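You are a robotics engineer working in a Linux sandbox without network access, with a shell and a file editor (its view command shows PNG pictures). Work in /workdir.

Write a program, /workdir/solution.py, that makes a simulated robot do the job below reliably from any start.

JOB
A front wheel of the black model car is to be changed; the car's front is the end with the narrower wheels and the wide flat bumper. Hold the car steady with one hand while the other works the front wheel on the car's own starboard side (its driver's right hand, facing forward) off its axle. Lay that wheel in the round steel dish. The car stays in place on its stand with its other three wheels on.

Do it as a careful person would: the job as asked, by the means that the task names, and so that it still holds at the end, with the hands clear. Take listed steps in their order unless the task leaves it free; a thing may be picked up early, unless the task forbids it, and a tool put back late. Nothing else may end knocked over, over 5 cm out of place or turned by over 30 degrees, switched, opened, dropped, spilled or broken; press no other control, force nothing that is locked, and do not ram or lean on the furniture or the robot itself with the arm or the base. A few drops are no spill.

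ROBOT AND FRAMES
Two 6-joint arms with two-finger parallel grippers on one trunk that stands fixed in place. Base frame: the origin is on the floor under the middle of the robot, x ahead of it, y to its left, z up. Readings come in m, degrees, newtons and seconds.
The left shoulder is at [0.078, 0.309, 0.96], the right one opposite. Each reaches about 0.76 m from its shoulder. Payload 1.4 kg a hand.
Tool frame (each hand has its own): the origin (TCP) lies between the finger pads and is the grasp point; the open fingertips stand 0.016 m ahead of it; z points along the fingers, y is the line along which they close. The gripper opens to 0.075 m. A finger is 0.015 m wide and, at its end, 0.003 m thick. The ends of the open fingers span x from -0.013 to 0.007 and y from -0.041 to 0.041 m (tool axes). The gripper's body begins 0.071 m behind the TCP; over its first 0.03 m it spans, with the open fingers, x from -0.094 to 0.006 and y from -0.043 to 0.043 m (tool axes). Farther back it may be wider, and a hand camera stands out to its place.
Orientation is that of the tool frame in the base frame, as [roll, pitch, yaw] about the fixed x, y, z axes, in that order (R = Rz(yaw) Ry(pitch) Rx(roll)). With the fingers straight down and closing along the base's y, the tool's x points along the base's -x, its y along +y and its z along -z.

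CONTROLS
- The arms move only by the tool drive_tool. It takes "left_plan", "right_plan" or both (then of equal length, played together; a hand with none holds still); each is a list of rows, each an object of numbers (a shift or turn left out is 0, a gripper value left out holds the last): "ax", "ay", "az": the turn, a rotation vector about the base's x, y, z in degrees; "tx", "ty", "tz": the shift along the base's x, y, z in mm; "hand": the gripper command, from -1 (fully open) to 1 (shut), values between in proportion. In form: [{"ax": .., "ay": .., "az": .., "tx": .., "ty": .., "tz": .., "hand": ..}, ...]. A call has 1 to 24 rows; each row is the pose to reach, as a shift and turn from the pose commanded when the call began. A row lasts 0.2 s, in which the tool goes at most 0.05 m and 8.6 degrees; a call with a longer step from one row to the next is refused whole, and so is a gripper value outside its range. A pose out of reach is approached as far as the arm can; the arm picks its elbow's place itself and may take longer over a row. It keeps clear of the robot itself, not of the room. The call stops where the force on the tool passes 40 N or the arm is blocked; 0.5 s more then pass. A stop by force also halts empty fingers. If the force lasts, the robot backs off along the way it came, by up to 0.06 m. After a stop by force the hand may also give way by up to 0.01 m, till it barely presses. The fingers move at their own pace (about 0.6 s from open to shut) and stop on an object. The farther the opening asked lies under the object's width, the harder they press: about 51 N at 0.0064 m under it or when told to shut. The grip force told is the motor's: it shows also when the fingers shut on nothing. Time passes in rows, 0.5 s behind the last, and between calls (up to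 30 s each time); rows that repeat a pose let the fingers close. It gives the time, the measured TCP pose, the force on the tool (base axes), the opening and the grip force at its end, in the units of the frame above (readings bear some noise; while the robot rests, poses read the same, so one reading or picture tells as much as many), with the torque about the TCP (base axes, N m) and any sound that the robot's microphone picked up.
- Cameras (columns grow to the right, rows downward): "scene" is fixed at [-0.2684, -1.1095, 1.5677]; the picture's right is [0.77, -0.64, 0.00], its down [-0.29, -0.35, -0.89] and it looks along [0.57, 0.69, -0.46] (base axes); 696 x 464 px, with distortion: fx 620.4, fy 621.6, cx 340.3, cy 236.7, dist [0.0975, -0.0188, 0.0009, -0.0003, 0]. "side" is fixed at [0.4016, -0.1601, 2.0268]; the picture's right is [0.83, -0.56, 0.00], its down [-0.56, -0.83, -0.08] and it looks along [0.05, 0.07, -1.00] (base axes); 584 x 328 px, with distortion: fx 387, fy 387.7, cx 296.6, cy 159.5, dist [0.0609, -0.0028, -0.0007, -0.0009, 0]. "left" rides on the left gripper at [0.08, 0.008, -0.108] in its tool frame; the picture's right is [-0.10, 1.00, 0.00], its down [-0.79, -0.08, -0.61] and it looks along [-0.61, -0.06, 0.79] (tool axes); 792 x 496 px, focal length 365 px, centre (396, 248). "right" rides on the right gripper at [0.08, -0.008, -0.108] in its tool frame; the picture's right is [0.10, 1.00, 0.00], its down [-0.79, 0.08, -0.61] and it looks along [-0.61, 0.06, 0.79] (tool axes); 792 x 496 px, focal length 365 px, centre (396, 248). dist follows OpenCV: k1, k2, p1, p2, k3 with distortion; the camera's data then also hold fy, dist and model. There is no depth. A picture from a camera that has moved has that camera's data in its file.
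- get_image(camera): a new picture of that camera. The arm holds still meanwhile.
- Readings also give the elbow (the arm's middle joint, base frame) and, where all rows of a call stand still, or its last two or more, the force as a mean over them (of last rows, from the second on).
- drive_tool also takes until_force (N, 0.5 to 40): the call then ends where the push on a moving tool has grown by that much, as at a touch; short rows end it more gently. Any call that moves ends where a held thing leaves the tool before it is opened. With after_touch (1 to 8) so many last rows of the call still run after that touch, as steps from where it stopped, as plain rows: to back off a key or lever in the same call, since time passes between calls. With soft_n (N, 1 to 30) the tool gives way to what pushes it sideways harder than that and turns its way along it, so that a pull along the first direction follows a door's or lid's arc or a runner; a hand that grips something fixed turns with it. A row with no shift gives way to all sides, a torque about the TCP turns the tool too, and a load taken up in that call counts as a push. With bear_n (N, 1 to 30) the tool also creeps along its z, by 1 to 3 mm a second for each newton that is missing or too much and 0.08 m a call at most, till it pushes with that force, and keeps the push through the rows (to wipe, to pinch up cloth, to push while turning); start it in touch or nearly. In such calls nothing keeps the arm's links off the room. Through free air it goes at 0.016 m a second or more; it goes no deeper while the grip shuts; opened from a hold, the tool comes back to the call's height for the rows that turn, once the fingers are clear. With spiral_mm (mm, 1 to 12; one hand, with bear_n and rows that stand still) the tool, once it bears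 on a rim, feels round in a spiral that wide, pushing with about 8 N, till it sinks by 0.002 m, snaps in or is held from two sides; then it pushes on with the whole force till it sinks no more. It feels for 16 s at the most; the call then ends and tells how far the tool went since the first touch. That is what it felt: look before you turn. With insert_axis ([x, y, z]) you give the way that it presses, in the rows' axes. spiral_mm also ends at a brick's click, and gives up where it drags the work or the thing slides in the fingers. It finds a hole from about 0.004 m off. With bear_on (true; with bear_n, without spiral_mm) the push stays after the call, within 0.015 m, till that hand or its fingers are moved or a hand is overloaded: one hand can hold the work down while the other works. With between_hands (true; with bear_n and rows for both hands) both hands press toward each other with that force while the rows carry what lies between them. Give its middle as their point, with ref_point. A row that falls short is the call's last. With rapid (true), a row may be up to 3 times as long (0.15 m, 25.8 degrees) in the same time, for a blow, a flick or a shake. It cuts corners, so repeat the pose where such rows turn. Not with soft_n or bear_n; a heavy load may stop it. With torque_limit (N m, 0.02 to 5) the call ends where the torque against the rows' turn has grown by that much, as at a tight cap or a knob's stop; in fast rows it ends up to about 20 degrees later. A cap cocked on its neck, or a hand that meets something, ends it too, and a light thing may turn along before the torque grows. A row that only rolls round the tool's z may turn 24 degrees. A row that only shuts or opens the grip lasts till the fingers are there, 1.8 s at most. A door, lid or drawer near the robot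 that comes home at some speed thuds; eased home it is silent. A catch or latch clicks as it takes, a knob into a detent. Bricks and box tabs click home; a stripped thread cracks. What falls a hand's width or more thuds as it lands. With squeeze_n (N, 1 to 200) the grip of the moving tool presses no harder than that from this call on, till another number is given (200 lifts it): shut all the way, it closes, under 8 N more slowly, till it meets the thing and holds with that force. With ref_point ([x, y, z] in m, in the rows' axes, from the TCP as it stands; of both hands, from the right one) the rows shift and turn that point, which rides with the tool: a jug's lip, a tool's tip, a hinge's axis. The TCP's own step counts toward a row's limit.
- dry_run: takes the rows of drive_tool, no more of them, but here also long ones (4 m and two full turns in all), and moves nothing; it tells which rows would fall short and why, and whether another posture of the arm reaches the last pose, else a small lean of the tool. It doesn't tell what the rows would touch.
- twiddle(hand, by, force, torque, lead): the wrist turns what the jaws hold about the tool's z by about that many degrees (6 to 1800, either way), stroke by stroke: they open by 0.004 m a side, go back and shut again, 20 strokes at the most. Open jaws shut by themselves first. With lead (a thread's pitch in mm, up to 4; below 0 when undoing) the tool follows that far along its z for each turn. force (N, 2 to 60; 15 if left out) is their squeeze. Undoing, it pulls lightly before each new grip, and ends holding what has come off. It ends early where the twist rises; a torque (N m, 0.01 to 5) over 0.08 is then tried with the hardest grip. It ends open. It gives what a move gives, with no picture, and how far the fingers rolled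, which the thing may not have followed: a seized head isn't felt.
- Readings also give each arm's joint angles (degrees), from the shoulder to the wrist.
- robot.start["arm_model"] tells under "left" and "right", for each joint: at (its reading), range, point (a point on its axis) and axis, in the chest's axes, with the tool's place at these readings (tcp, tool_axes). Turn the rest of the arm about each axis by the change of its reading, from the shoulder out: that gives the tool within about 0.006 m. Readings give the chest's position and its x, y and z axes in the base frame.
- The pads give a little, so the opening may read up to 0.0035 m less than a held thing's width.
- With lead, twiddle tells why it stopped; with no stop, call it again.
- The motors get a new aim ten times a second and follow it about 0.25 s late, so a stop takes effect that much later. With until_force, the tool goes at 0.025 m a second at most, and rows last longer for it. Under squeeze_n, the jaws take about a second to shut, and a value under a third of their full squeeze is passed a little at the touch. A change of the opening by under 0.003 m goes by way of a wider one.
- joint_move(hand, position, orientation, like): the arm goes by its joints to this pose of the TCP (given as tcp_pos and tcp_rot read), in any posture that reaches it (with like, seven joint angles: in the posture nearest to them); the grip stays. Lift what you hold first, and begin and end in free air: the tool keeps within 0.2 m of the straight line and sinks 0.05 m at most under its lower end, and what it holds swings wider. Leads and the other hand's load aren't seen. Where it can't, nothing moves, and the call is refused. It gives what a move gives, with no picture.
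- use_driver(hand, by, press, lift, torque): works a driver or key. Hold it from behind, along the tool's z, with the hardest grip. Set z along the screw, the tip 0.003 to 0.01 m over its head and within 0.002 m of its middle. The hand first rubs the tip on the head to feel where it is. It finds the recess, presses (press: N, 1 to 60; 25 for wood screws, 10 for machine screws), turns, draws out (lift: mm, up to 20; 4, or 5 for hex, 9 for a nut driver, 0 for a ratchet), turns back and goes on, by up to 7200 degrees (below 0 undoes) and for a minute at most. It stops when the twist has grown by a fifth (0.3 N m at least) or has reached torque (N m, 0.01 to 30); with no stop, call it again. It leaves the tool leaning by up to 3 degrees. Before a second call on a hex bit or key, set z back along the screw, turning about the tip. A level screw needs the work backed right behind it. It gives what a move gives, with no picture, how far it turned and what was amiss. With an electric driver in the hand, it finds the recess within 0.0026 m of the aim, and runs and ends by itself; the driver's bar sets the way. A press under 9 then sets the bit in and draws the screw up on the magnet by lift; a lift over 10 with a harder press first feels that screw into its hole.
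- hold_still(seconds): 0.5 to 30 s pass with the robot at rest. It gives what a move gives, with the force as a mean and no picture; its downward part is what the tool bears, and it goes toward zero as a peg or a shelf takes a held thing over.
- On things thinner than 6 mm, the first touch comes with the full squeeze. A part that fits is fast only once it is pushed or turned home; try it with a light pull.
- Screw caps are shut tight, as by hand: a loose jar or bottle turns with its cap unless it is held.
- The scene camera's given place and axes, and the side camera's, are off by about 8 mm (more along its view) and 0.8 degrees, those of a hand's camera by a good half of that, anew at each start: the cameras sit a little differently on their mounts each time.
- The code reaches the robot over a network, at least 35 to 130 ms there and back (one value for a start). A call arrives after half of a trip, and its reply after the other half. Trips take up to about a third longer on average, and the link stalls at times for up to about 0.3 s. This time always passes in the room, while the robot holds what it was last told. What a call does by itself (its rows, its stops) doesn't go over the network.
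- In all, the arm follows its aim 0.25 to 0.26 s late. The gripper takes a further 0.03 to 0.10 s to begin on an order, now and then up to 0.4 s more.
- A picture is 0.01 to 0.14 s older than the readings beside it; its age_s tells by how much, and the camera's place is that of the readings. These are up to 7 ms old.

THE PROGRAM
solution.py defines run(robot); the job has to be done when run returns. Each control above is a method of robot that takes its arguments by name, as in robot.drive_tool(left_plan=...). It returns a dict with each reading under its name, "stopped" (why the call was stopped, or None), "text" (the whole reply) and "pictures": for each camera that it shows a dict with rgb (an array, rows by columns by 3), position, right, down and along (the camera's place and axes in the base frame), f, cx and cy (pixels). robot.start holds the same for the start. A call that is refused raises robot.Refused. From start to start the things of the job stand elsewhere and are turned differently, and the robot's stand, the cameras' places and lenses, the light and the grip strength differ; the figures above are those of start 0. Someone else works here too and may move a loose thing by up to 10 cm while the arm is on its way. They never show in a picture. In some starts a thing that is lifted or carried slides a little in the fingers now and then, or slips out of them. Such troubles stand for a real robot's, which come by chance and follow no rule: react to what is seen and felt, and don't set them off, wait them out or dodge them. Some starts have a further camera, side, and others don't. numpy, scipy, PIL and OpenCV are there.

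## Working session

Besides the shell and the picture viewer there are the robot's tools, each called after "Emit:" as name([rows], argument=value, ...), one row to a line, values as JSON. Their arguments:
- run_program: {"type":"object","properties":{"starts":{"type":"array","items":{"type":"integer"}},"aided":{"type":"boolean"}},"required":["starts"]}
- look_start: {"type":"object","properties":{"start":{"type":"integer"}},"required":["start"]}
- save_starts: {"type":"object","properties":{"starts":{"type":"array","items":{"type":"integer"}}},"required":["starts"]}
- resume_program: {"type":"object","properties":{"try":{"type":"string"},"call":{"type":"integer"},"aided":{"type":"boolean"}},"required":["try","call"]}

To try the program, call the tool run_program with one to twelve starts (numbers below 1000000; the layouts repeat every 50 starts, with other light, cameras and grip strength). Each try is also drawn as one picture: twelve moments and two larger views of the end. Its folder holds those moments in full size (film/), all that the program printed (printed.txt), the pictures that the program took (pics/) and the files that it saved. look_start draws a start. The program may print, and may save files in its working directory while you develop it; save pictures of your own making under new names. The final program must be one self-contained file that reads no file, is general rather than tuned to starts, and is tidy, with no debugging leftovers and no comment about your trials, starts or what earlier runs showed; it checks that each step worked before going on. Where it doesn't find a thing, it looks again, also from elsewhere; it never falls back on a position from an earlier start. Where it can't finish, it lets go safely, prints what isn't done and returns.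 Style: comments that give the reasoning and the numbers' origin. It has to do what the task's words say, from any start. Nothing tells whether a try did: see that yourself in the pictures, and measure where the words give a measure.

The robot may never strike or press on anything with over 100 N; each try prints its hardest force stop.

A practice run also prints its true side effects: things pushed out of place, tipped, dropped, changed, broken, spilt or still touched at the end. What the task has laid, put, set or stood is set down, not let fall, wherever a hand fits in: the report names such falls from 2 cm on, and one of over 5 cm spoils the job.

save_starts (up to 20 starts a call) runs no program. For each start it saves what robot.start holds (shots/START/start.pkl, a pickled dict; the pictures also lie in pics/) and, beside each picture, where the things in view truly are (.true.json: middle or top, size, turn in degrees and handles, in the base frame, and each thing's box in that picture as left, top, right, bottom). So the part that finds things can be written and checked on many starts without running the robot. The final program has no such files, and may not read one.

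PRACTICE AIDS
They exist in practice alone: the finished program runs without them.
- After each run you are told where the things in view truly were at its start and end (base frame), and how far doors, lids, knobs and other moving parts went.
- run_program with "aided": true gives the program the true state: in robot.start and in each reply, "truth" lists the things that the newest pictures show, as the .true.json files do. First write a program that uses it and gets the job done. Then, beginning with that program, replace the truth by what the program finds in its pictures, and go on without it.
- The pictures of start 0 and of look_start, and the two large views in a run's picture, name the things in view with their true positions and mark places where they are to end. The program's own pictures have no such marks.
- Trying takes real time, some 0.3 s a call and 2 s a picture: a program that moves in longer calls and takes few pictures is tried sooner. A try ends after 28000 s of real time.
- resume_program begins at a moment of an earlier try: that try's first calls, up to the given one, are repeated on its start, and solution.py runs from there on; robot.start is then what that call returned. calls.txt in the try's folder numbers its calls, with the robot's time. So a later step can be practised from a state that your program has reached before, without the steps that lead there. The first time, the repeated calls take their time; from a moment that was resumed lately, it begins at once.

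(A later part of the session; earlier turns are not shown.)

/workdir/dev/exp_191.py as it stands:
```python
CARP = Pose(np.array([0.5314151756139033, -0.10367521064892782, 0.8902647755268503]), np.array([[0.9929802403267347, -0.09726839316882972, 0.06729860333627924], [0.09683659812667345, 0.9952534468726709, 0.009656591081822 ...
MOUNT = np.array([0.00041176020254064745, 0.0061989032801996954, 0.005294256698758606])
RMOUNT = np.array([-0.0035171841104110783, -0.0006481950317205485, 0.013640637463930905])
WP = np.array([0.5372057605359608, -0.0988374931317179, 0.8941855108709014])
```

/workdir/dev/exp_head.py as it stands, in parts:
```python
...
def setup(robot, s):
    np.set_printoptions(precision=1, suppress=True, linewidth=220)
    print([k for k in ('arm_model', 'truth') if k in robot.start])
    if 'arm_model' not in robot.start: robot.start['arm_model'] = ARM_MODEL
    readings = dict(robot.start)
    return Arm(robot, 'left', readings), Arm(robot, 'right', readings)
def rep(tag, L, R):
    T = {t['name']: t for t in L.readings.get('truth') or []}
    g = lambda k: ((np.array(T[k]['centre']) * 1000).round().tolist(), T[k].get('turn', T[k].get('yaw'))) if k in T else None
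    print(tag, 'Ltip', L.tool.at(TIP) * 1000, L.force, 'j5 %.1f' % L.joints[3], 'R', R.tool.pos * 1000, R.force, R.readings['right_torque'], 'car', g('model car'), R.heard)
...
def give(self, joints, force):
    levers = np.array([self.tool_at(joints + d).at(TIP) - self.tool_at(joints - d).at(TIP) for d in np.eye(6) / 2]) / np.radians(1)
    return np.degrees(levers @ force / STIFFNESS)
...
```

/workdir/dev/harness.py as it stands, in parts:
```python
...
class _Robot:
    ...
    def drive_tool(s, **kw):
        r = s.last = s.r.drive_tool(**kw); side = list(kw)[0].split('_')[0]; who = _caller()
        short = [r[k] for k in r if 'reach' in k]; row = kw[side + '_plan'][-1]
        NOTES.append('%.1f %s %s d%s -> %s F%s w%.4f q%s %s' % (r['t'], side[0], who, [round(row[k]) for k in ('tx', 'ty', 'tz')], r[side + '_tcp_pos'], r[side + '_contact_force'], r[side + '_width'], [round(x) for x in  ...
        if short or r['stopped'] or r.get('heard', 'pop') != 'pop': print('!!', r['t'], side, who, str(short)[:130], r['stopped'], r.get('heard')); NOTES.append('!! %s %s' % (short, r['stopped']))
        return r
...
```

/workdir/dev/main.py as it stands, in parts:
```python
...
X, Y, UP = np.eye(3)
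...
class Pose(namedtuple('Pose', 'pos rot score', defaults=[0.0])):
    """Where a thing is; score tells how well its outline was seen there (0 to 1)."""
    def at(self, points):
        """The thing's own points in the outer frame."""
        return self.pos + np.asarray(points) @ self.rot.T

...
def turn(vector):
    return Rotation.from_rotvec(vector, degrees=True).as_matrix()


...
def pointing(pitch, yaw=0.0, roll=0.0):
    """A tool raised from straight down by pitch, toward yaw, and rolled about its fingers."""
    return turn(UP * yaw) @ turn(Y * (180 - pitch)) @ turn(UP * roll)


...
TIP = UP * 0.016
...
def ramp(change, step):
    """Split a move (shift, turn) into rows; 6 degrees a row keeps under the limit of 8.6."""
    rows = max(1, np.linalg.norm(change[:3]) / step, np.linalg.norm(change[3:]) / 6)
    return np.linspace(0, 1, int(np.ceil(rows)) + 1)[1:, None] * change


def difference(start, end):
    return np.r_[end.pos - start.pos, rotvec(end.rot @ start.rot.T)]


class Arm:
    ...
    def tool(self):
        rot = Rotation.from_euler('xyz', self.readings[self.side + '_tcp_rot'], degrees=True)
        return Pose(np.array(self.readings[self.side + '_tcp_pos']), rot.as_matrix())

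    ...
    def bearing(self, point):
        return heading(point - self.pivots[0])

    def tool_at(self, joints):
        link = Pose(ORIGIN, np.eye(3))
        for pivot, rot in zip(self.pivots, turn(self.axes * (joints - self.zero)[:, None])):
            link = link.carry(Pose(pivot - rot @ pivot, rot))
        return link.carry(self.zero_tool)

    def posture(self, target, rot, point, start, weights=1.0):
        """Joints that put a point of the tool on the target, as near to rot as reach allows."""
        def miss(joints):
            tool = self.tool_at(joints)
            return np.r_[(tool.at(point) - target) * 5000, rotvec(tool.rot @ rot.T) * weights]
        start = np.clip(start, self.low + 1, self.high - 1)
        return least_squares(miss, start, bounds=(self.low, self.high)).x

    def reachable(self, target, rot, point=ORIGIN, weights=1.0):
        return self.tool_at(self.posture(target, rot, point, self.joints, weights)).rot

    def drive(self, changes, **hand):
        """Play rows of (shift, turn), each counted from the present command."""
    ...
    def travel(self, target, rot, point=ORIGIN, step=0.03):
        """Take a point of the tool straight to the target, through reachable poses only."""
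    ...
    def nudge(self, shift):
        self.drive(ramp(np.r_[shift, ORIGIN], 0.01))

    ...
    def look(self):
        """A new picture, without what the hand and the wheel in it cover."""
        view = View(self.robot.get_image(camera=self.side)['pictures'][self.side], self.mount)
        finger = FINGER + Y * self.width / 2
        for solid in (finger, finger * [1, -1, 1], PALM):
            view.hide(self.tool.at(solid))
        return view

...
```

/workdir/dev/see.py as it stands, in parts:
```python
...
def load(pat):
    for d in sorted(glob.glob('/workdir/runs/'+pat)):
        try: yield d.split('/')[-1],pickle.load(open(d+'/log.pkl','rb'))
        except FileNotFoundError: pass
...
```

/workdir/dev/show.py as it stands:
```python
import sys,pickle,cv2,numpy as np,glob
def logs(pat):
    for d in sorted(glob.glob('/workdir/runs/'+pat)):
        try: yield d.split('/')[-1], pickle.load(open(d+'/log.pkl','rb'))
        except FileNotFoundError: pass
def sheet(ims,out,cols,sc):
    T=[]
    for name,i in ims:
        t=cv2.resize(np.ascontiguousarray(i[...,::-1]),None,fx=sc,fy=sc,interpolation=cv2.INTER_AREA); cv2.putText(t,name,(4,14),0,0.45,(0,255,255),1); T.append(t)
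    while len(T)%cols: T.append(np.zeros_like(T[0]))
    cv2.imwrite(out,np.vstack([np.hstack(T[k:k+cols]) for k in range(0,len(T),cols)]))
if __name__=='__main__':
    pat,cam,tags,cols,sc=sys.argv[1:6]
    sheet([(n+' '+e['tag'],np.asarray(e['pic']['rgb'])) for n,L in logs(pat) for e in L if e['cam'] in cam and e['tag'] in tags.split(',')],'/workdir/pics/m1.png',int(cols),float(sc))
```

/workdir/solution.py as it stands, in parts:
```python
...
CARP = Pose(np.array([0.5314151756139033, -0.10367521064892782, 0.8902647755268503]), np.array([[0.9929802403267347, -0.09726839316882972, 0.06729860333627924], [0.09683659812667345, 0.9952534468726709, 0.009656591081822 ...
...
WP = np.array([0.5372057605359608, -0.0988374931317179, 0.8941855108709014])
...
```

```bash
cd /workdir; ls runs/020_start191/pics | head -30; python - <<'EOF'
import sys; sys.path.insert(0,'dev')
from see import *
for n,L in load('020_start191'):
    for i,e in enumerate(L): print(i,e['cam'],e['tag'])
    seen={}
    for e in L:
        for t in e['truth'] or []:
            seen.setdefault(t['name'],t)
    for k,t in seen.items(): print(k,{a:b for a,b in t.items() if a in('centre','size','top')})
EOF
```

```text
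000_left.json
000_left.png
000_right.json
000_right.png
000_scene.json
000_scene.png
000_side.json
000_side.png
005_left.json
005_left.png
007_right.json
007_right.png
010_left.json
010_left.png
012_right.json
012_right.png
015_right.json
015_right.png
019_right.json
019_right.png
021_right.json
021_right.png
025_left.json
025_left.png
027_left.json
027_left.png
032_left.json
032_left.png
039_right.json
039_right.png
0 left calibrate
1 right calibrate
2 left find_car
3 right find_dish
4 right 
5 right face_wheel
6 right face_wheel
7 left touch_deck
8 left touch_deck
9 left touch_deck/press_deck
10 right grip_wheel
11 right grip_wheel
12 right grip_wheel
13 right grip_wheel
14 left press_deck
15 left pull_wheel
16 left find_car
17 right find_dish
18 right 
19 right face_wheel
20 right face_wheel
21 left touch_deck
22 left touch_deck
23 left touch_deck/press_deck
24 right grip_wheel
25 right grip_wheel
26 right grip_wheel
27 left find_car
model car {'centre': [0.634, 0.019, 0.936], 'size': [0.428, 0.252, 0.122]}
right front axle {'centre': [0.522, -0.098, 0.896]}
steel parts dish {'centre': [0.655, -0.466, 0.871], 'size': [0.15, 0.146, 0.042]}
rear wheel {'centre': [0.512, 0.194, 0.901], 'size': [0.072, 0.072, 0.06]}
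front wheel {'centre': [0.528, -0.097, 0.896], 'size': [0.069, 0.069, 0.035]}
right steering knuckle {'centre': [0.534, -0.097, 0.896]}
red battery lead {'centre': [0.544, -0.021, 0.908]}
black battery lead {'centre': [0.55, -0.021, 0.909]}
spur gear {'centre': [0.568, 0.151, 0.906]}
right rear battery strap {'centre': [0.543, 0.083, 0.896], 'size': [0.021, 0.059, 0.036]}
right battery plug {'centre': [0.544, 0.01, 0.907], 'size': [0.014, 0.006, 0.02]}
right front battery strap {'centre': [0.549, -0.01, 0.895], 'size': [0.021, 0.059, 0.035]}
pinion gear {'centre': [0.573, 0.118, 0.91]}
pack A connector {'centre': [0.543, 0.034, 0.907]}
pliers {'centre': [0.546, -0.227, 0.857], 'size': [0.164, 0.037, 0.015]}
body clip {'centre': [0.581, -0.146, 0.914], 'size': [0.007, 0.002, 0.025]}
right body post {'centre': [0.585, -0.145, 0.909]}
pliers handle {'centre': [0.539, -0.258, 0.858]}
battery pack {'centre': [0.538, 0.048, 0.9], 'size': [0.163, 0.06, 0.045]}
car power switch {'centre': [0.59, -0.013, 0.915]}
right rear axle {'centre': [0.508, 0.194, 0.901]}
car stand {'centre': [0.622, 0.018, 0.863], 'size': [0.188, 0.153, 0.023]}
left body post {'centre': [0.676, -0.141, 0.909]}
left steering knuckle {'centre': [0.725, -0.085, 0.896]}
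left front battery strap {'centre': [0.712, 0.005, 0.895], 'size': [0.021, 0.059, 0.035]}
wire offcut {'centre': [0.568, -0.171, 0.85], 'size': [0.005, 0.012, 0.001]}
```

```bash
cd /workdir; python - <<'EOF'
import cv2,numpy as np
ims=[]
for f in ('025_left','027_left'):
    im=cv2.imread('runs/020_start191/pics/%s.png'%f)[40:400,150:690]
    im=(255*(im/255.)**0.55).astype(np.uint8); ims.append(cv2.resize(im,None,fx=1.7,fy=1.7,interpolation=cv2.INTER_CUBIC))
cv2.imwrite('pics/m1.png',np.hstack(ims))
EOF
```

```text
(no output)
```

View /workdir/pics/m1.png

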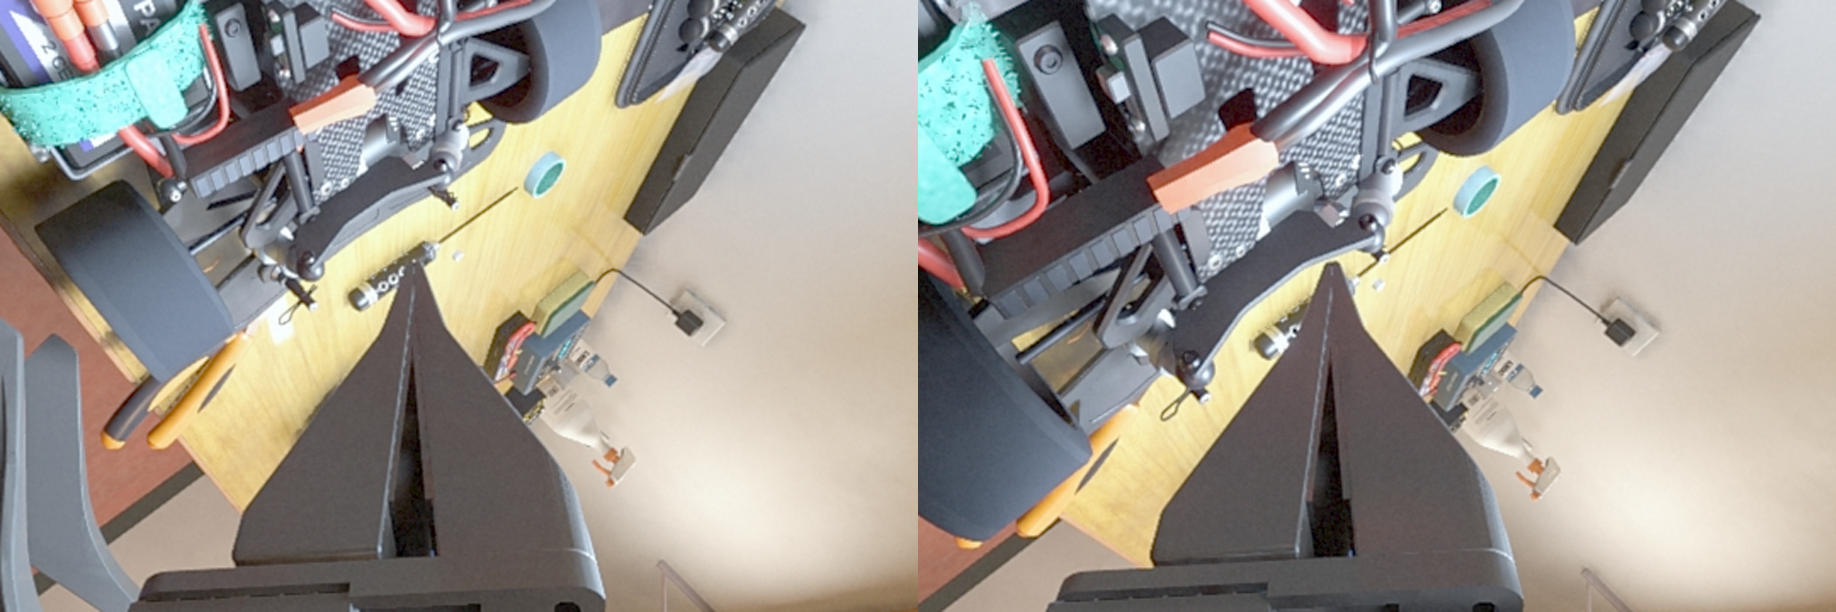

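```bash
cd /workdir; cat > dev/exp2.py <<'EOF'
def rows_of(changes): return [dict(zip(('tx', 'ty', 'tz', 'ax', 'ay', 'az'), np.r_[c[:3] * 1000, c[3:]].tolist())) for c in changes]
def both(L, l, r, **kw):
    r = L.robot.drive_tool(left_plan=rows_of(l), right_plan=rows_of(r), **kw); L.readings.update(r)
    return {k: v for k, v in r.items() if not k.startswith(('left_', 'right_', 'chest')) and 'allow' not in k and k not in ('text', 'truth', 'pictures')}
EOF
cat > dev/exp1.py <<'EOF'
def run(robot):
    L, R = setup(robot, 41); car = CARP
    where = lambda: ((L.tool.at(TIP) - car.pos) @ car.rot * 1000).round(1)
    rep('start', L, R); print(where())
    q = L.joints; level = turn(UP * 3.6); axle = level @ X
    lean = lambda f: difference(L.tool_at(q), L.tool_at(q + give(L, q, f)))
    d = lean(level @ [7, -2, -24]) - lean(-UP * 5); print(d * [1000, 1000, 1000, 1, 1, 1])
    print(robot.dry_run(left_plan=rows_of(ramp(d, 0.02)))['text'][:600])
    i = np.arange(1, 25)
    push = np.interp(i, [0, 6, 19, 24], [0, 1, 1, 0]); pull = np.interp(i, [7, 12, 15, 18], [0, 1, 1, 0.4])
    print(both(L, push[:, None] * d, pull[:, None] * np.r_[-axle * 0.03, 0, 0, 0]))
    rep('end', L, R); print(where())
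    L.look(); R.look()
EOF
cat dev/main.py dev/exp_head.py dev/exp_191.py dev/exp2.py dev/exp1.py > solution.py
```

```text
(no output)
```

Emit:
resume_program(try="020_start191", call=43, aided=true)

```text
start 191: the program ran to its end; ended at 53 s after 4 calls; force stops 0; side effects: car is still touched; wheel front right is still touched; picture: runs/027_start191/film.png
truly, at the start (base frame, m): model car middle [0.634, 0.019, 0.936], turned -90.0 degrees; right front axle middle [0.522, -0.098, 0.896], turned to -0.0 degrees (shut 0.0, open 360.0); steel parts dish middle [0.655, -0.466, 0.871], turned 108.0 degrees; right rear axle middle [0.508, 0.194, 0.901], turned to -0.0 degrees (shut 0.0, open 360.0); rear wheel middle [0.512, 0.194, 0.901], turned -86.0 degrees; right rear battery strap middle [0.543, 0.083, 0.896], turned -90.0 degrees; pack A connector middle [0.543, 0.034, 0.907], turned to -0.0 degrees (shut 0.0, open 40.0); spur gear middle [0.568, 0.151, 0.906], turned to 0.0 degrees (shut 0.0, open 360.0); battery pack middle [0.538, 0.048, 0.9], turned -87.0 degrees; pinion gear middle [0.573, 0.118, 0.91], turned to -0.0 degrees (shut 0.0, open 360.0); right battery plug middle [0.544, 0.01, 0.907], turned 3.0 degrees; front wheel middle [0.528, -0.097, 0.896], turned -86.0 degrees; red battery lead middle [0.544, -0.021, 0.908]; right front battery strap middle [0.549, -0.01, 0.895], turned -90.0 degrees; right steering knuckle middle [0.534, -0.097, 0.896], turned to 0.0 degrees (shut -14.0, open 14.0); black battery lead middle [0.55, -0.021, 0.909]
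truly, at the end (base frame, m): model car middle [0.635, 0.019, 0.936], turned -90.0 degrees; right front axle middle [0.522, -0.098, 0.896], turned to -2.7 degrees (shut 0.0, open 360.0); steel parts dish middle [0.655, -0.466, 0.871], turned 108.0 degrees; front wheel middle [0.528, -0.097, 0.896], turned -84.0 degrees; right steering knuckle middle [0.534, -0.097, 0.896], turned to 2.8 degrees (shut -14.0, open 14.0); car power switch middle [0.59, -0.013, 0.915], slid to -0.0 (shut 0.0, open 0.004); right body post middle [0.586, -0.145, 0.909], turned to -0.0 degrees (shut -90.0, open 90.0); red battery lead middle [0.545, -0.021, 0.908]; black battery lead middle [0.551, -0.021, 0.909]; left body post middle [0.677, -0.141, 0.909], turned to 0.0 degrees (shut -90.0, open 90.0); right front battery strap middle [0.549, -0.01, 0.895], turned -90.0 degrees; left steering knuckle middle [0.726, -0.085, 0.896], turned to 2.8 degrees (shut -14.0, open 14.0); car stand middle [0.622, 0.018, 0.863], turned -90.0 degrees; front wheel middle [0.731, -0.084, 0.896], turned 96.0 degrees; left front battery strap middle [0.712, 0.005, 0.895], turned -90.0 degrees; pack A connector middle [0.543, 0.034, 0.907], turned to -0.0 degrees (shut 0.0, open 40.0)
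truly, parts that move: right front axle turns from 0 (shut) to 360 (open) degrees: -0 at the start, -2.7 to -0 on the way, -2.7 at the end; right rear axle turns from 0 (shut) to 360 (open) degrees: -0 at the start, -0 to -0 on the way, -0 at the end; pack A connector turns from 0 (shut) to 40 (open) degrees: -0 at the start, -0 to -0 on the way, -0 at the end; spur gear turns from 0 (shut) to 360 (open) degrees: 0 at the start, 0 to 0 on the way, 0 at the end; pinion gear turns from 0 (shut) to 360 (open) degrees: -0 at the start, -0 to -0 on the way, -0 at the end; right steering knuckle turns from -14 (shut) to 14 (open) degrees: 0 at the start, 0 to 2.8 on the way, 2.8 at the end; car power switch slides from 0 (shut) to 4 (open) mm: 0 at the start, 0 to 0 on the way, -0 at the end; right body post turns from -90 (shut) to 90 (open) degrees: -0 at the start, -0 to -0 on the way, -0 at the end
['arm_model', 'truth']
start Ltip [629.9 -74.1 903.5] [-0.8  1.4  4.9] j5 29.3 R [526.1 -99.9 894.7] [-3.6 -1.3  0.5] [0.08, -0.06, -0.05] car ([634.0, 19.0, 936.0], -90.0) 
[99.8 19.8 20.1]
[ -71.9   64.4 -135.2   13.6   21.6    2.4]
left hand would fall short: row 6, 7, 8, 9 (row 6: the arm would meet the other arm; short by 0.007 m and 1.0 degrees; no clear posture reaches the last pose from here; it does with the tool turned by [-10.0, -12.0, 0.0] degrees about the base axes)
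{'stopped': 'stopped in row 5 (left hand): the arm was blocked (hand on something outside); the commanded pose is now the measured one', 't': 52.8, 'left hand out of reach, approached as far as the arm can': 'row 4 (row 4: the arm would meet the other arm; short by 0.01 m and 1.0 degrees)', 'stops so far': 1, 'stopped in row 5 (left hand)': 'the arm was blocked (hand on something outside); the commanded pose is now the measured one'}
end Ltip [641.9 -74.3 904.6] [-5.7  3.9 -0.5] j5 23.6 R [526.1 -99.9 894.9] [-0.5  0.2  0.7] [-0.05, 0.12, 0.07] car ([635.0, 19.0, 936.0], -90.0) 
[111.6  18.4  22. ]
```

```bash
cd /workdir; for r in 020_start191 020_start141 020_start91 019_start91 016_start41 020_start97; do echo $r; grep -E "press|pull_wheel|!!" runs/$r/notes.txt | grep -v "#" | cut -c1-190 | head -14; done; ls runs | tr '\n' ' '
```

```text
020_start191
38.4 l touch_deck/press_deck/press d[-21, 13, -50] -> [0.6197, -0.0671, 0.9142] F[1.5, -1.3, 7.2] w0.0000 q[37, 62, 0, 39, 29, 92, -52] 
51.9 l press_deck/press d[-3, 9, -21] -> [0.625, -0.0666, 0.9132] F[3.7, -2.6, 9.3] w0.0000 q[36, 63, 0, 39, 29, 92, -52] 
53.2 r pull_wheel/nudge d[-5, 0, 0] -> [0.5251, -0.0989, 0.8951] F[5.5, 2.3, 0.4] w0.0688 q[26, 27, 0, 133, -57, 106, 28] 
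54.0 r pull_wheel/nudge d[-5, 0, 0] -> [0.5231, -0.0979, 0.895] F[9.1, 3.4, -0.3] w0.0688 q[26, 27, 0, 133, -58, 106, 29] 
54.7 r pull_wheel/nudge d[-5, 0, 0] -> [0.518, -0.0975, 0.8953] F[9.2, 3.9, -0.6] w0.0688 q[27, 26, 0, 134, -58, 106, 29] 
55.5 r pull_wheel/nudge d[-5, 0, 0] -> [0.5136, -0.0968, 0.895] F[7.5, 3.0, 0.0] w0.0688 q[27, 26, 0, 135, -59, 106, 29] 
56.2 r pull_wheel/nudge d[-5, 0, 0] -> [0.5084, -0.0958, 0.8949] F[8.7, 3.2, 0.2] w0.0688 q[27, 25, 0, 136, -59, 106, 29] 
58.1 r pull_wheel/settle/travel d[18, -4, 0] -> [0.5135, -0.0999, 0.8943] F[-7.6, -2.2, 3.2] w0.0688 q[27, 25, 0, 135, -58, 106, 28] 
58.9 r pull_wheel/settle/nudge d[9, 0, 0] -> [0.5244, -0.1034, 0.8947] F[-10.8, -3.6, 2.1] w0.0688 q[26, 26, 0, 133, -56, 106, 28] 
59.6 r pull_wheel/settle/nudge d[1, 2, 0] -> [0.5245, -0.1031, 0.8947] F[-9.9, -4.7, 3.5] w0.0688 q[26, 26, 0, 133, -56, 106, 28] 
60.4 r pull_wheel/settle/nudge d[1, 2, 0] -> [0.526, -0.103, 0.8945] F[-10.0, -4.7, 2.6] w0.0688 q[26, 27, 0, 132, -56, 106, 28] 
67.1 l withdraw/back_out/press d[24, -21, 71] -> [0.6248, -0.0682, 0.9153] F[-6.8, 3.9, -0.3] w0.0000 q[37, 63, 0, 39, 28, 92, -52] 
104.0 l touch_deck/press_deck/press d[-21, 12, -50] -> [0.6192, -0.0677, 0.9146] F[2.5, -2.3, 5.0] w0.0000 q[37, 62, 0, 39, 30, 92, -52] 
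111.4 l press_deck/press d[-3, 9, -21] -> [0.6287, -0.0696, 0.9188] F[4.2, -3.8, 0.8] w0.0000 q[37, 64, 0, 37, 28, 92, -52] 
020_start141
36.9 l touch_deck/press_deck/press d[-21, 13, -50] -> [0.6213, -0.0665, 0.9142] F[2.6, -2.4, 6.7] w0.0000 q[36, 62, 0, 39, 29, 92, -52] 
43.8 l press_deck/press d[-3, 8, -21] -> [0.6319, -0.0687, 0.9197] F[4.8, -4.5, 1.7] w0.0000 q[36, 63, 0, 39, 26, 92, -52] 
!! [] stopped in row 2 (left hand): the arm was blocked (hand on something outside); the commanded pose is now the measured one
85.6 l touch_deck/press_deck/press d[-21, 12, -49] -> [0.6194, -0.0583, 0.9145] F[-2.0, 1.9, 5.1] w0.0000 q[36, 62, 0, 39, 31, 92, -53] 
96.1 l press_deck/press d[-4, 9, -23] -> [0.6307, -0.0625, 0.9196] F[5.2, -4.0, 0.2] w0.0000 q[36, 63, 0, 39, 28, 92, -53] 
!! [] stopped in row 3 (left hand): the arm was blocked (hand on something outside); the commanded pose is now the measured one
020_start91
38.2 l touch_deck/press_deck/press d[-21, 12, -50] -> [0.6213, -0.0677, 0.9144] F[6.8, -4.5, 6.2] w0.0000 q[37, 63, 0, 39, 29, 92, -52] 
45.9 l press_deck/press d[-3, 9, -21] -> [0.6243, -0.0668, 0.9128] F[-7.4, 6.0, 6.9] w0.0000 q[36, 63, 0, 38, 29, 92, -52] 
47.5 r pull_wheel/nudge d[-5, 0, 0] -> [0.5246, -0.0999, 0.8944] F[4.9, 2.5, 0.3] w0.0689 q[26, 27, 0, 133, -57, 104, 28] 
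48.3 r pull_wheel/nudge d[-5, 0, 0] -> [0.5226, -0.0983, 0.8946] F[8.0, 3.5, -0.4] w0.0689 q[26, 27, 0, 134, -58, 104, 28] 
49.0 r pull_wheel/nudge d[-5, 0, 0] -> [0.5171, -0.098, 0.8944] F[8.1, 3.7, 0.0] w0.0689 q[26, 26, 0, 135, -59, 104, 28] 
49.8 r pull_wheel/nudge d[-5, 0, 0] -> [0.5123, -0.0974, 0.8946] F[10.4, 6.3, 0.5] w0.0689 q[26, 26, 0, 136, -59, 104, 28] 
50.6 r pull_wheel/nudge d[-5, 0, 0] -> [0.5067, -0.0965, 0.8945] F[10.7, 4.5, -0.1] w0.0689 q[27, 25, 0, 137, -60, 104, 28] 
52.5 r pull_wheel/settle/travel d[18, -4, 0] -> [0.5136, -0.1009, 0.8941] F[-9.3, -1.9, 0.4] w0.0689 q[26, 25, 0, 136, -58, 104, 28] 
53.3 r pull_wheel/settle/nudge d[8, 0, 0] -> [0.5224, -0.1033, 0.8939] F[-10.8, -4.0, 4.3] w0.0689 q[25, 26, 0, 134, -56, 104, 27] 
54.0 r pull_wheel/settle/nudge d[2, 2, 0] -> [0.5237, -0.1036, 0.8938] F[-9.2, -4.8, 2.7] w0.0689 q[25, 26, 0, 133, -56, 104, 27] 
54.8 r pull_wheel/settle/nudge d[1, 2, 0] -> [0.5247, -0.1023, 0.894] F[-10.6, -4.7, 3.5] w0.0689 q[25, 26, 0, 133, -55, 104, 27] 
61.7 l withdraw/back_out/press d[24, -21, 71] -> [0.6248, -0.0677, 0.9159] F[5.5, -4.6, 1.7] w0.0000 q[37, 63, 0, 39, 28, 93, -52] 
99.9 l touch_deck/press_deck/press d[-21, 12, -50] -> [0.6212, -0.0659, 0.9143] F[3.2, -2.5, 6.9] w0.0000 q[36, 62, 0, 39, 29, 92, -52] 
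108.3 l press_deck/press d[-3, 9, -21] -> [0.6306, -0.0699, 0.9189] F[4.2, -3.6, -0.1] w0.0000 q[36, 63, 0, 38, 26, 92, -52] 
019_start91
40.0 l touch_deck/press_deck/press d[-21, 12, -50] -> [0.621, -0.0689, 0.9145] F[3.1, -1.0, 5.5] w0.0000 q[37, 63, 0, 38, 30, 92, -52] 
48.4 l press_deck/press d[-9, 27, -56] -> [0.6443, -0.0675, 0.9184] F[4.8, -2.9, 0.7] w0.0000 q[36, 65, 0, 37, 24, 94, -53] 
!! [] stopped in row 6 (left hand): the arm was blocked (hand on something outside); the commanded pose is now the measured one
51.3 l press_deck/press/press d[-26, 31, -96] -> [0.656, -0.0623, 0.9183] F[5.1, -4.1, 0.6] w0.0000 q[35, 67, 0, 35, 23, 94, -54] 
!! [] stopped in row 9 (left hand): the arm was blocked (hand on something outside); the commanded pose is now the measured one
54.3 l press_deck/press/press/press d[-24, 27, -90] -> [0.6593, -0.0618, 0.9176] F[5.3, -3.7, -0.1] w0.0000 q[35, 67, 0, 34, 22, 94, -54] 
!! [] stopped in row 9 (left hand): the arm was blocked (hand on something outside); the commanded pose is now the measured one
98.0 l touch_deck/press_deck/press d[-21, 12, -50] -> [0.62, -0.065, 0.9143] F[2.0, -1.5, 7.3] w0.0000 q[37, 62, 0, 39, 30, 92, -52] 
108.0 l press_deck/press d[-10, 27, -57] -> [0.6448, -0.0656, 0.9191] F[5.0, -4.2, 1.6] w0.0000 q[36, 65, 0, 37, 24, 94, -53] 
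!! [] stopped in row 6 (left hand): the arm was blocked (hand on something outside); the commanded pose is now the measured one
110.9 l press_deck/press/press d[-27, 31, -96] -> [0.6541, -0.0586, 0.917] F[4.8, -4.3, 0.4] w0.0000 q[35, 66, 0, 36, 23, 94, -54] 
!! [] stopped in row 9 (left hand): the arm was blocked (hand on something outside); the commanded pose is now the measured one
113.6 l press_deck/press/press/press d[-24, 27, -88] -> [0.6584, -0.0592, 0.9174] F[4.2, -2.8, 0.7] w0.0000 q[35, 67, 0, 36, 22, 94, -54] 
!! [] stopped in row 8 (left hand): the arm was blocked (hand on something outside); the commanded pose is now the measured one
016_start41
020_start97
39.5 l touch_deck/press_deck/press d[-21, 11, -46] -> [0.6189, -0.0182, 0.9254] F[3.0, -2.8, 8.3] w0.0000 q[33, 56, 0, 46, 33, 91, -52] 
58.8 l press_deck/press d[-7, 8, -28] -> [0.6204, -0.0166, 0.9236] F[-8.0, 4.6, 8.9] w0.0000 q[33, 57, 0, 45, 34, 92, -52] 
60.5 r pull_wheel/nudge d[-5, 0, 0] -> [0.5206, -0.0468, 0.9027] F[4.7, 1.8, 0.9] w0.0686 q[34, 29, 0, 126, -52, 114, 30] 
61.4 r pull_wheel/nudge d[-5, 0, 0] -> [0.5198, -0.0462, 0.9029] F[10.8, 5.6, -0.3] w0.0686 q[34, 29, 0, 127, -52, 114, 31] 
62.2 r pull_wheel/nudge d[-5, 0, 0] -> [0.5178, -0.0463, 0.9032] F[14.3, 5.7, 0.5] w0.0686 q[34, 29, 0, 127, -53, 114, 31] 
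63.0 r pull_wheel/nudge d[-5, 0, 0] -> [0.5051, -0.0486, 0.8991] F[2.1, 1.3, -0.8] w0.0686 q[35, 27, 0, 130, -53, 115, 31] pop
66.5 l withdraw/back_out/press d[28, -19, 75] -> [0.6221, -0.0187, 0.9274] F[-1.5, -0.5, -0.2] w0.0000 q[33, 56, 0, 47, 31, 92, -52] 
004_start20 005_start25 006_start3 007_start3 008_start3 009_start25 009_start41 010_start3 011_start25 011_start41 012_start13 012_start2 012_start41 013_start25 013_start41 014_start41 015_start25 016_start0 016_start1 016_start15 016_start17 016_start41 016_start47 016_start6 016_start7 017_start41 018_start15 018_start41 018_start47 018_start7 019_start104 019_start133 019_start52 019_start63 019_start75 019_start91 020_start141 020_start191 020_start91 020_start97 021_start191 022_start191 023_start191 024_start191 025_start191 026_start191 027_start191 grep: runs/016_start41/notes.txt: No such file or directory
```

```bash
cd /workdir; for r in 021 022 023; do echo $r; grep -v "^truly" runs/${r}_start191/printed.txt | cut -c1-200 | head -45; done
```

```text
021
['arm_model', 'truth']
start Ltip [634.9 -73.4 902.8] [ 4.  -2.5  8.1] j5 28.7 R [ 526.  -100.2  894.7] [-3.  -1.1  0.8] [0.06, -0.13, -0.07] car ([635.0, 19.0, 936.0], -90.0) 
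pre Ltip [634.9 -73.3 902.6] [ 1.5 -1.5  9. ] j5 28.6 R [525.  -98.7 895.2] [8.1 3.5 0.9] [-0.09, 0.21, -0.08] car ([634.0, 19.0, 936.0], -90.0) 
rock [-0.  1.  0.] 6 Ltip [635.  -73.4 902.6] [ 1.9 -0.7  8.3] j5 28.6 R [525.1 -98.8 895.9] [4.7 3.2 0.6] [-0.02, -0.32, -0.01] car ([634.0, 19.0, 936.0], -90.0) 
rock [-0.  1.  0.] -12 Ltip [635.1 -73.4 902.7] [ 2.2 -2.2  9. ] j5 28.5 R [523.7 -99.  894.4] [5.7 0.9 4.4] [-0.05, 0.54, -0.04] car ([634.0, 19.0, 936.0], -90.0) 
rock [-0.  1.  0.] 6 Ltip [635.2 -73.4 902.7] [ 0.3 -0.6  8.8] j5 28.5 R [523.9 -98.5 895.3] [ 2.4  0.  -0.6] [0.05, -0.54, 0.04] car ([634.0, 19.0, 936.0], -90.0) 
rock [0. 0. 1.] 6 Ltip [635.4 -73.4 902.6] [-0.2 -0.7  9.9] j5 28.4 R [525.  -99.8 895. ] [2.2 1.8 0.1] [0.15, -0.42, -0.06] car ([634.0, 19.0, 936.0], -90.0) 
rock [0. 0. 1.] -12 Ltip [635.5 -73.4 902.6] [ 0.4 -0.8  8.8] j5 28.3 R [523.1 -97.8 895.3] [ 3.  -0.3  0.2] [-0.04, -0.43, 0.06] car ([634.0, 19.0, 936.0], -90.0) 
rock [0. 0. 1.] 6 Ltip [635.5 -73.4 902.4] [-1.6  0.8  7.2] j5 28.3 R [524.3 -99.8 895. ] [2.9 2.5 0.2] [-0.07, 0.0, -0.1] car ([634.0, 19.0, 936.0], -90.0) 
rock [1. 0. 0.] 6 Ltip [635.7 -73.4 902.6] [ 0.8 -0.6  9. ] j5 28.2 R [524.2 -99.7 894.8] [ 4.6  1.5 -0.3] [-0.1, -0.34, -0.07] car ([634.0, 19.0, 936.0], -90.0) 
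rock [1. 0. 0.] -12 Ltip [635.7 -73.4 902.5] [ 0.2 -0.7  7.9] j5 28.2 R [523.5 -98.1 895.7] [ 3.1 -0.5 -0.8] [0.14, -0.29, 0.0] car ([634.0, 19.0, 936.0], -90.0) 
rock [1. 0. 0.] 6 Ltip [635.9 -73.4 902.5] [ 0.7 -0.3  8.1] j5 28.2 R [524.1 -99.7 895.4] [ 4.6  2.8 -0.5] [-0.09, -0.31, -0.08] car ([634.0, 19.0, 936.0], -90.0) 
tug Ltip [631.7 -78.1 902.7] [ 1.1 -1.4  9.5] j5 28.6 R [491.8 -96.4 895.5] [11.5  4.5  0.2] [-0.14, 0.21, 0.07] car ([617.0, 7.0, 936.0], -98.0) 
022
['arm_model', 'truth']
0.025 105: [112.  17.  22.] p53 | 85: [89. 21. 21.] p48 | 72: [74. 25. 20.] p45 | 62: [64. 23. 21.] p44 | 52: [53. 24.  8.] p41 | 40: [44. 22. 14.] p40
0.04 105: [113.  33.  22.] p51 | 85: [89. 34. 22.] p47 | 72: [75. 36. 20.] p44 | 62: [61. 38. 13.] p41 | 52: [52. 36.  6.] p39 | 40: [41. 39. 10.] p37
0.01 105: [115.   4.  42.] p57 | 85: [87. 10. 25.] p49 | 72: [70.  9. 20.] p46 | 62: [66.  3. 20.] p47 | 52: [56.  4. 14.] p45 | 40: [46.  2. 22.] p44
end Ltip [572.  -90.2 939.8] [-5.1  4.1 -1.3] j5 44.9 R [ 429.3 -100.2  887.4] [ 0.6  0.3 -0.5] [-0.02, 0.06, 0.05] car ([640.0, 17.0, 936.0], -87.0) 
023
['arm_model', 'truth']
[(76, 24), (76, 32), (76, 40), (82, 24), (82, 32), (82, 40)]
0.096 0.025 53 pitch 47 [24, 28, 32, 24, 32, 32]
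0.076 0.033 53 pitch 42 [20, 24, None, 20, 28, 36]
0.076 0.033 43 pitch 44 [28, 48, None, 32, 48, None]
0.076 0.033 33 pitch 45 [40, None, None, 48, None, None]
air [ 36.5  60.1  36.7  39.5  90.2 -44.9] [-5.5  4.1 -1.2]
touch [ 36.6  60.5  37.8  38.1  90.4 -44.9] plan [ 36.5  60.2  39.5  36.8  90.5 -44.9]
0.25 6 [81.9 27.4 20.3] err [-0.2  2.1  1.2  6.2 -0.6] deep 52 [ 3.7 -1.4  6.6] 
0.25 8 [82.8 28.  19.9] err [-0.2  2.6  2.5  6.9 -0.8] deep 69 [ 0.6 -0.7  7.7] 
0.25 10 [88.9 23.8 26.7] err [-0.2  3.4  3.2 10.1 -1.2] deep 86 [ 5.  -3.6  1.7] BLOCKED
air [ 36.5  59.9  35.3  40.4  90.4 -45. ] [0.1 0.6 0.5]
touch [ 36.5  60.7  37.3  38.6  90.5 -44.7] plan [ 36.5  60.2  39.5  36.8  90.5 -44.9]
0.4 6 [81.4 29.8 20.1] err [-0.2  2.5  0.1  5.4 -0.2] deep 47 [-1.6  0.8  6.5] 
0.4 8 [85.1 27.8 19.9] err [-0.3  2.7  1.5  6.7 -0.5] deep 63 [ 1.5 -2.3  7.4] 
0.4 10 [93.2 21.  26.8] err [-0.4  3.1  2.5 10.5 -0.7] deep 78 [ 3.6 -2.7  2.4] BLOCKED
air [ 36.6  61.9  32.1  43.4  90.4 -44.7] [ 2.6 -2.   1.2]
touch [ 36.5  60.6  37.8  37.6  90.6 -45. ] plan [ 36.5  60.2  39.5  36.8  90.5 -44.9]
0.55 6 [83.8 30.3 20.4] err [-0.2  2.5  0.1  4.2 -0.1] deep 44 [-7.3  4.2  4.9] 
0.55 8 [88.3 28.4 19.8] err [-0.3  2.4  1.8  5.2 -0.2] deep 58 [-8.5  6.9  3.8] 
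0.55 10 [98.1 22.1 26.5] err [-0.3  2.5  3.1  8.8 -0.6] deep 72 [ 2.8 -3.8  0.7] BLOCKED
end Ltip [621.4 -66.5 935.3] [ 2.6 -0.6  0.6] j5 47.5 R [ 430.2 -101.4  885.9] [ 0.3 -0.6  0.3] [-0.02, -0.04, -0.02] car ([634.0, 19.0, 936.0], -90.0) 
```

```bash
cd /workdir; cat >> dev/exp2.py <<'EOF'
class Tell:
    def __init__(s, r): s.r, s.start, s.Refused = r, r.start, r.Refused
    def __getattr__(s, k): return getattr(s.r, k)
    def drive_tool(s, **kw):
        r = s.r.drive_tool(**kw); short = [r[k] for k in r if 'reach' in k]
        if short: print('   !!', short)
        return r
EOF
cat > dev/exp1.py <<'EOF'
def run(robot):
    robot = Tell(robot)
    L, R = setup(robot, 41); car = CARP
    where = lambda: ((L.tool.at(TIP) - car.pos) @ car.rot * 1000).round(1)
    q = L.joints; level = turn(UP * 3.6); axle = level @ X
    lean = lambda f: difference(L.tool_at(q), L.tool_at(q + give(L, q, f)))
    L.drive(ramp(-lean(-UP * 5), 0.02)); L.nudge(UP * 0.025); print('up', where())
    spot = car.at([0.047, 0.028, 0.006]); rot = L.reachable(spot + UP * 0.02, pointing(24, L.bearing(spot), 50), TIP)
    L.travel(spot + UP * 0.035, rot, TIP, 0.012); print('over', where(), L.force, L.joints); L.look()
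    L.travel(spot + UP * 0.015, rot, TIP, 0.008); print('in', where(), L.force, L.joints)
    L.travel(spot - UP * 0.003, rot, TIP, 0.005); print('touch', where(), L.force, L.joints); L.look()
    q = L.joints; d0 = np.zeros(6)
    try:
        for f in ([2, -1, -5], [5, -2, -8], [7, -3, -10]):
            d = lean(level @ f); print(f, give(L, q, level @ f), d * [1000, 1000, 1000, 1, 1, 1])
            L.drive(ramp(d - d0, 0.012)); d0 = d; rep(str(where()), L, R)
        L.look()
        for i in range(5):
            R.nudge(-axle * 0.005); rep(str(where()), L, R)
            if R.heard: break
    except Setback as why: print(why)
EOF
cat dev/main.py dev/exp_head.py dev/exp_191.py dev/exp2.py dev/exp1.py > solution.py
```

```text
(no output)
```

Emit:
resume_program(try="020_start191", call=43, aided=true)

```text
start 191: the program ran to its end; ended at 66 s after 16 calls; force stops 0; side effects: wheel front right is still touched; picture: runs/028_start191/film.png
truly, at the start (base frame, m): model car middle [0.634, 0.019, 0.936], turned -90.0 degrees; right front axle middle [0.522, -0.098, 0.896], turned to -0.0 degrees (shut 0.0, open 360.0); steel parts dish middle [0.655, -0.466, 0.871], turned 108.0 degrees; right rear axle middle [0.508, 0.194, 0.901], turned to -0.0 degrees (shut 0.0, open 360.0); rear wheel middle [0.512, 0.194, 0.901], turned -86.0 degrees; right rear battery strap middle [0.543, 0.083, 0.896], turned -90.0 degrees; pack A connector middle [0.543, 0.034, 0.907], turned to -0.0 degrees (shut 0.0, open 40.0); spur gear middle [0.568, 0.151, 0.906], turned to 0.0 degrees (shut 0.0, open 360.0); battery pack middle [0.538, 0.048, 0.9], turned -87.0 degrees; pinion gear middle [0.573, 0.118, 0.91], turned to -0.0 degrees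 (shut 0.0, open 360.0); right battery plug middle [0.544, 0.01, 0.907], turned 3.0 degrees; front wheel middle [0.528, -0.097, 0.896], turned -86.0 degrees; red battery lead middle [0.544, -0.021, 0.908]; right front battery strap middle [0.549, -0.01, 0.895], turned -90.0 degrees; right steering knuckle middle [0.534, -0.097, 0.896], turned to 0.0 degrees (shut -14.0, open 14.0); black battery lead middle [0.55, -0.021, 0.909]
truly, at the end (base frame, m): model car middle [0.634, 0.02, 0.936], turned -90.0 degrees; right front axle middle [0.521, -0.096, 0.896], turned to -2.0 degrees (shut 0.0, open 360.0); steel parts dish middle [0.655, -0.466, 0.871], turned 108.0 degrees; front wheel middle [0.527, -0.096, 0.896], turned -83.0 degrees; right steering knuckle middle [0.532, -0.095, 0.896], turned to 4.1 degrees (shut -14.0, open 14.0); car power switch middle [0.589, -0.012, 0.915], slid to -0.0 (shut 0.0, open 0.004); black battery lead middle [0.55, -0.02, 0.909]; red battery lead middle [0.544, -0.02, 0.908]; right front battery strap middle [0.548, -0.009, 0.895], turned -90.0 degrees; right body post middle [0.584, -0.144, 0.909], turned to -0.0 degrees (shut -90.0, open 90.0); right battery plug middle [0.544, 0.011, 0.907], turned 3.0 degrees; pack A connector middle [0.542, 0.036, 0.907], turned to -0.0 degrees (shut 0.0, open 40.0); car stand middle [0.622, 0.019, 0.863], turned -90.0 degrees; battery pack middle [0.538, 0.05, 0.9], turned -87.0 degrees; left body post middle [0.674, -0.14, 0.909], turned to 0.0 degrees (shut -90.0, open 90.0); pliers middle [0.546, -0.227, 0.857], turned -153.0 degrees
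truly, parts that move: right front axle turns from 0 (shut) to 360 (open) degrees: -0 at the start, -2.8 to -0 on the way, -2 at the end; right rear axle turns from 0 (shut) to 360 (open) degrees: -0 at the start, -0 to -0 on the way, -0 at the end; pack A connector turns from 0 (shut) to 40 (open) degrees: -0 at the start, -0 to -0 on the way, -0 at the end; spur gear turns from 0 (shut) to 360 (open) degrees: 0 at the start, 0 to 0 on the way, 0 at the end; pinion gear turns from 0 (shut) to 360 (open) degrees: -0 at the start, -0 to -0 on the way, -0 at the end; right steering knuckle turns from -14 (shut) to 14 (open) degrees: 0 at the start, 0 to 4.1 on the way, 4.1 at the end; car power switch slides from 0 (shut) to 4 (open) mm: 0 at the start, 0 to 0 on the way, -0 at the end; right body post turns from -90 (shut) to 90 (open) degrees: -0 at the start, -0 to -0 on the way, -0 at the end
['arm_model', 'truth']
up [96.5 23.3 36.1]
over [70.5 37.7 22.6] [ 8.4 -2.8 -6.3] [ 37.4  57.9  42.5  37.   92.9 -49.2]
in [63.5 44.8 28.6] [22.5 -9.9 -2.3] [ 37.5  58.   39.5  42.1  93.5 -48.6]
touch [63.8 40.9 28.6] [19.5 -2.1  1.4] [ 37.7  56.   44.3  37.6  93.3 -48.7]
[2, -1, -5] [-0.2  2.1  1.1  1.7 -0.7  0.3] [ -9.2   7.1 -34.5   2.5   4.4  -0. ]
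[63.  38.8 25.7] Ltip [592.  -58.7 911.5] [11.8  3.   3.1] j5 37.2 R [524.9 -98.9 895. ] [-7.7 -2.   0.7] [0.23, -1.38, 0.07] car ([634.0, 20.0, 936.0], -90.0) 
[5, -2, -8] [-0.7  3.4  1.6  0.8 -0.5  0.1] [ -6.   11.9 -48.3   3.1   4.8   0.4]
   !! ['row 2 (row 2: the arm would meet the other arm; short by 0.009 m and 1.0 degrees)']
[63.  36.2 24.3] Ltip [592.1 -61.3 910.1] [10.2  3.9  4.3] j5 36.4 R [524.9 -98.9 894.9] [-7.  -1.6 -0.3] [0.24, -1.3, 0.11] car ([634.0, 20.0, 936.0], -90.0) 
[7, -3, -10] [-0.9  4.2  1.9 -0.1 -0.6 -0. ] [ -4.2  12.7 -56.8   3.2   5.    0.5]
   !! ['row 1 (row 1: the arm would meet the other arm; short by 0.008 m and 0.0 degrees)']
[63.  36.1 24.3] Ltip [592.1 -61.4 910.1] [10.5  4.1  3.8] j5 36.4 R [524.8 -98.9 894.9] [-7.3 -2.5  0.4] [0.26, -1.3, 0.08] car ([634.0, 20.0, 936.0], -90.0) 
   !! ['row 1 (row 1: the arm would meet the other arm; short by 0.005 m and 0.0 degrees)']
[63.  36.1 24.2] Ltip [592.1 -61.4 910. ] [10.6  4.4  4.8] j5 36.4 R [524.8 -98.9 894.9] [-6.8 -1.6  0.2] [0.26, -1.27, 0.03] car ([634.0, 20.0, 936.0], -90.0) 
   !! ['row 1 (row 1: the arm would meet the other arm; short by 0.005 m and 0.0 degrees)']
[62.9 36.  24.2] Ltip [592.  -61.5 910. ] [9.5 4.7 4.2] j5 36.4 R [524.8 -98.9 894.9] [-7.2 -2.1  0.2] [0.24, -1.27, 0.11] car ([634.0, 20.0, 936.0], -90.0) 
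   !! ['row 1 (row 1: the arm would meet the other arm; short by 0.005 m and 0.0 degrees)']
[62.9 36.  24.2] Ltip [592.  -61.5 910. ] [9.8 4.4 4.4] j5 36.4 R [524.8 -98.9 894.9] [-7.  -2.5  0.2] [0.24, -1.24, 0.07] car ([634.0, 20.0, 936.0], -90.0) 
   !! ['row 1 (row 1: the arm would meet the other arm; short by 0.005 m and 0.0 degrees)']
[62.9 35.9 24.2] Ltip [592.  -61.6 910. ] [9.7 4.8 5. ] j5 36.4 R [524.7 -98.9 894.9] [-7.7 -1.4 -0.1] [0.24, -1.29, 0.07] car ([634.0, 20.0, 936.0], -90.0) 
   !! ['row 1 (row 1: the arm would meet the other arm; short by 0.005 m and 0.0 degrees)']
[62.7 35.8 24. ] Ltip [591.9 -61.7 909.9] [9.9 3.6 4.6] j5 36.4 R [524.7 -98.9 894.9] [-7.7 -2.5 -0.9] [0.23, -1.25, 0.03] car ([634.0, 20.0, 936.0], -90.0)
```

```bash
cd /workdir; cat > dev/exp1.py <<'EOF'
import re
def run(robot):
    L, R = setup(robot, 41); car = CARP; level = turn(UP * 3.6); axle = level @ X
    for name, sp, roll, f in (('deck', (0.096, 0.025, 0.021), 53, [0.3, -0.1, -1]), ('deck', (0.085, 0.03, 0.021), 48, [0.3, -0.1, -1]), ('deck', (0.075, 0.03, 0.021), 48, [0.3, -0.1, -1]), ('pit', (0.052, 0.028, 0.007), 53, [0.7, -0.3, -1])):
        spot = car.at(sp); rot = L.reachable(spot + UP * 0.015, pointing(24, L.bearing(spot), roll), TIP)
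        q = L.posture(spot, rot, TIP, L.joints); Ns = np.arange(0, 36, 2)
        out = []
        for pitch in (76, 84):
          for twist in (24, 35, 45, 55, 70, 90):
            rr = turn(axle * twist) @ pointing(pitch, 3.6)
            r = difference(R.tool, Pose(WP - axle * 0.011, rr)); r0 = difference(R.tool, Pose(WP - axle * 0.06, rr))
            l = [np.zeros(6)] * 2 + [difference(L.tool, L.tool_at(q + give(L, q, level @ f * N))) for N in Ns]
            text = robot.dry_run(left_plan=rows_of(l), right_plan=rows_of([r0] + [r] * (len(l) - 1)))['text']
            m = re.findall(r'(left|right) hand would fall short: row (\d+)[^(]*\(row \d+: ([^;]*)', text)
            out.append((pitch, twist, [(a[0], 2 * (int(b) - 3), c[-9:]) for a, b, c in m]))
        print(name, sp, roll, ' | '.join('%d/%d %s' % (p, t, ' '.join('%s%d%s' % (a, b, '' if c == 'other arm' else c) for a, b, c in m)) for p, t, m in out))
    print(text[:300])
EOF
cat dev/main.py dev/exp_head.py dev/exp_191.py dev/exp2.py dev/exp1.py > solution.py
```

```text
(no output)
```

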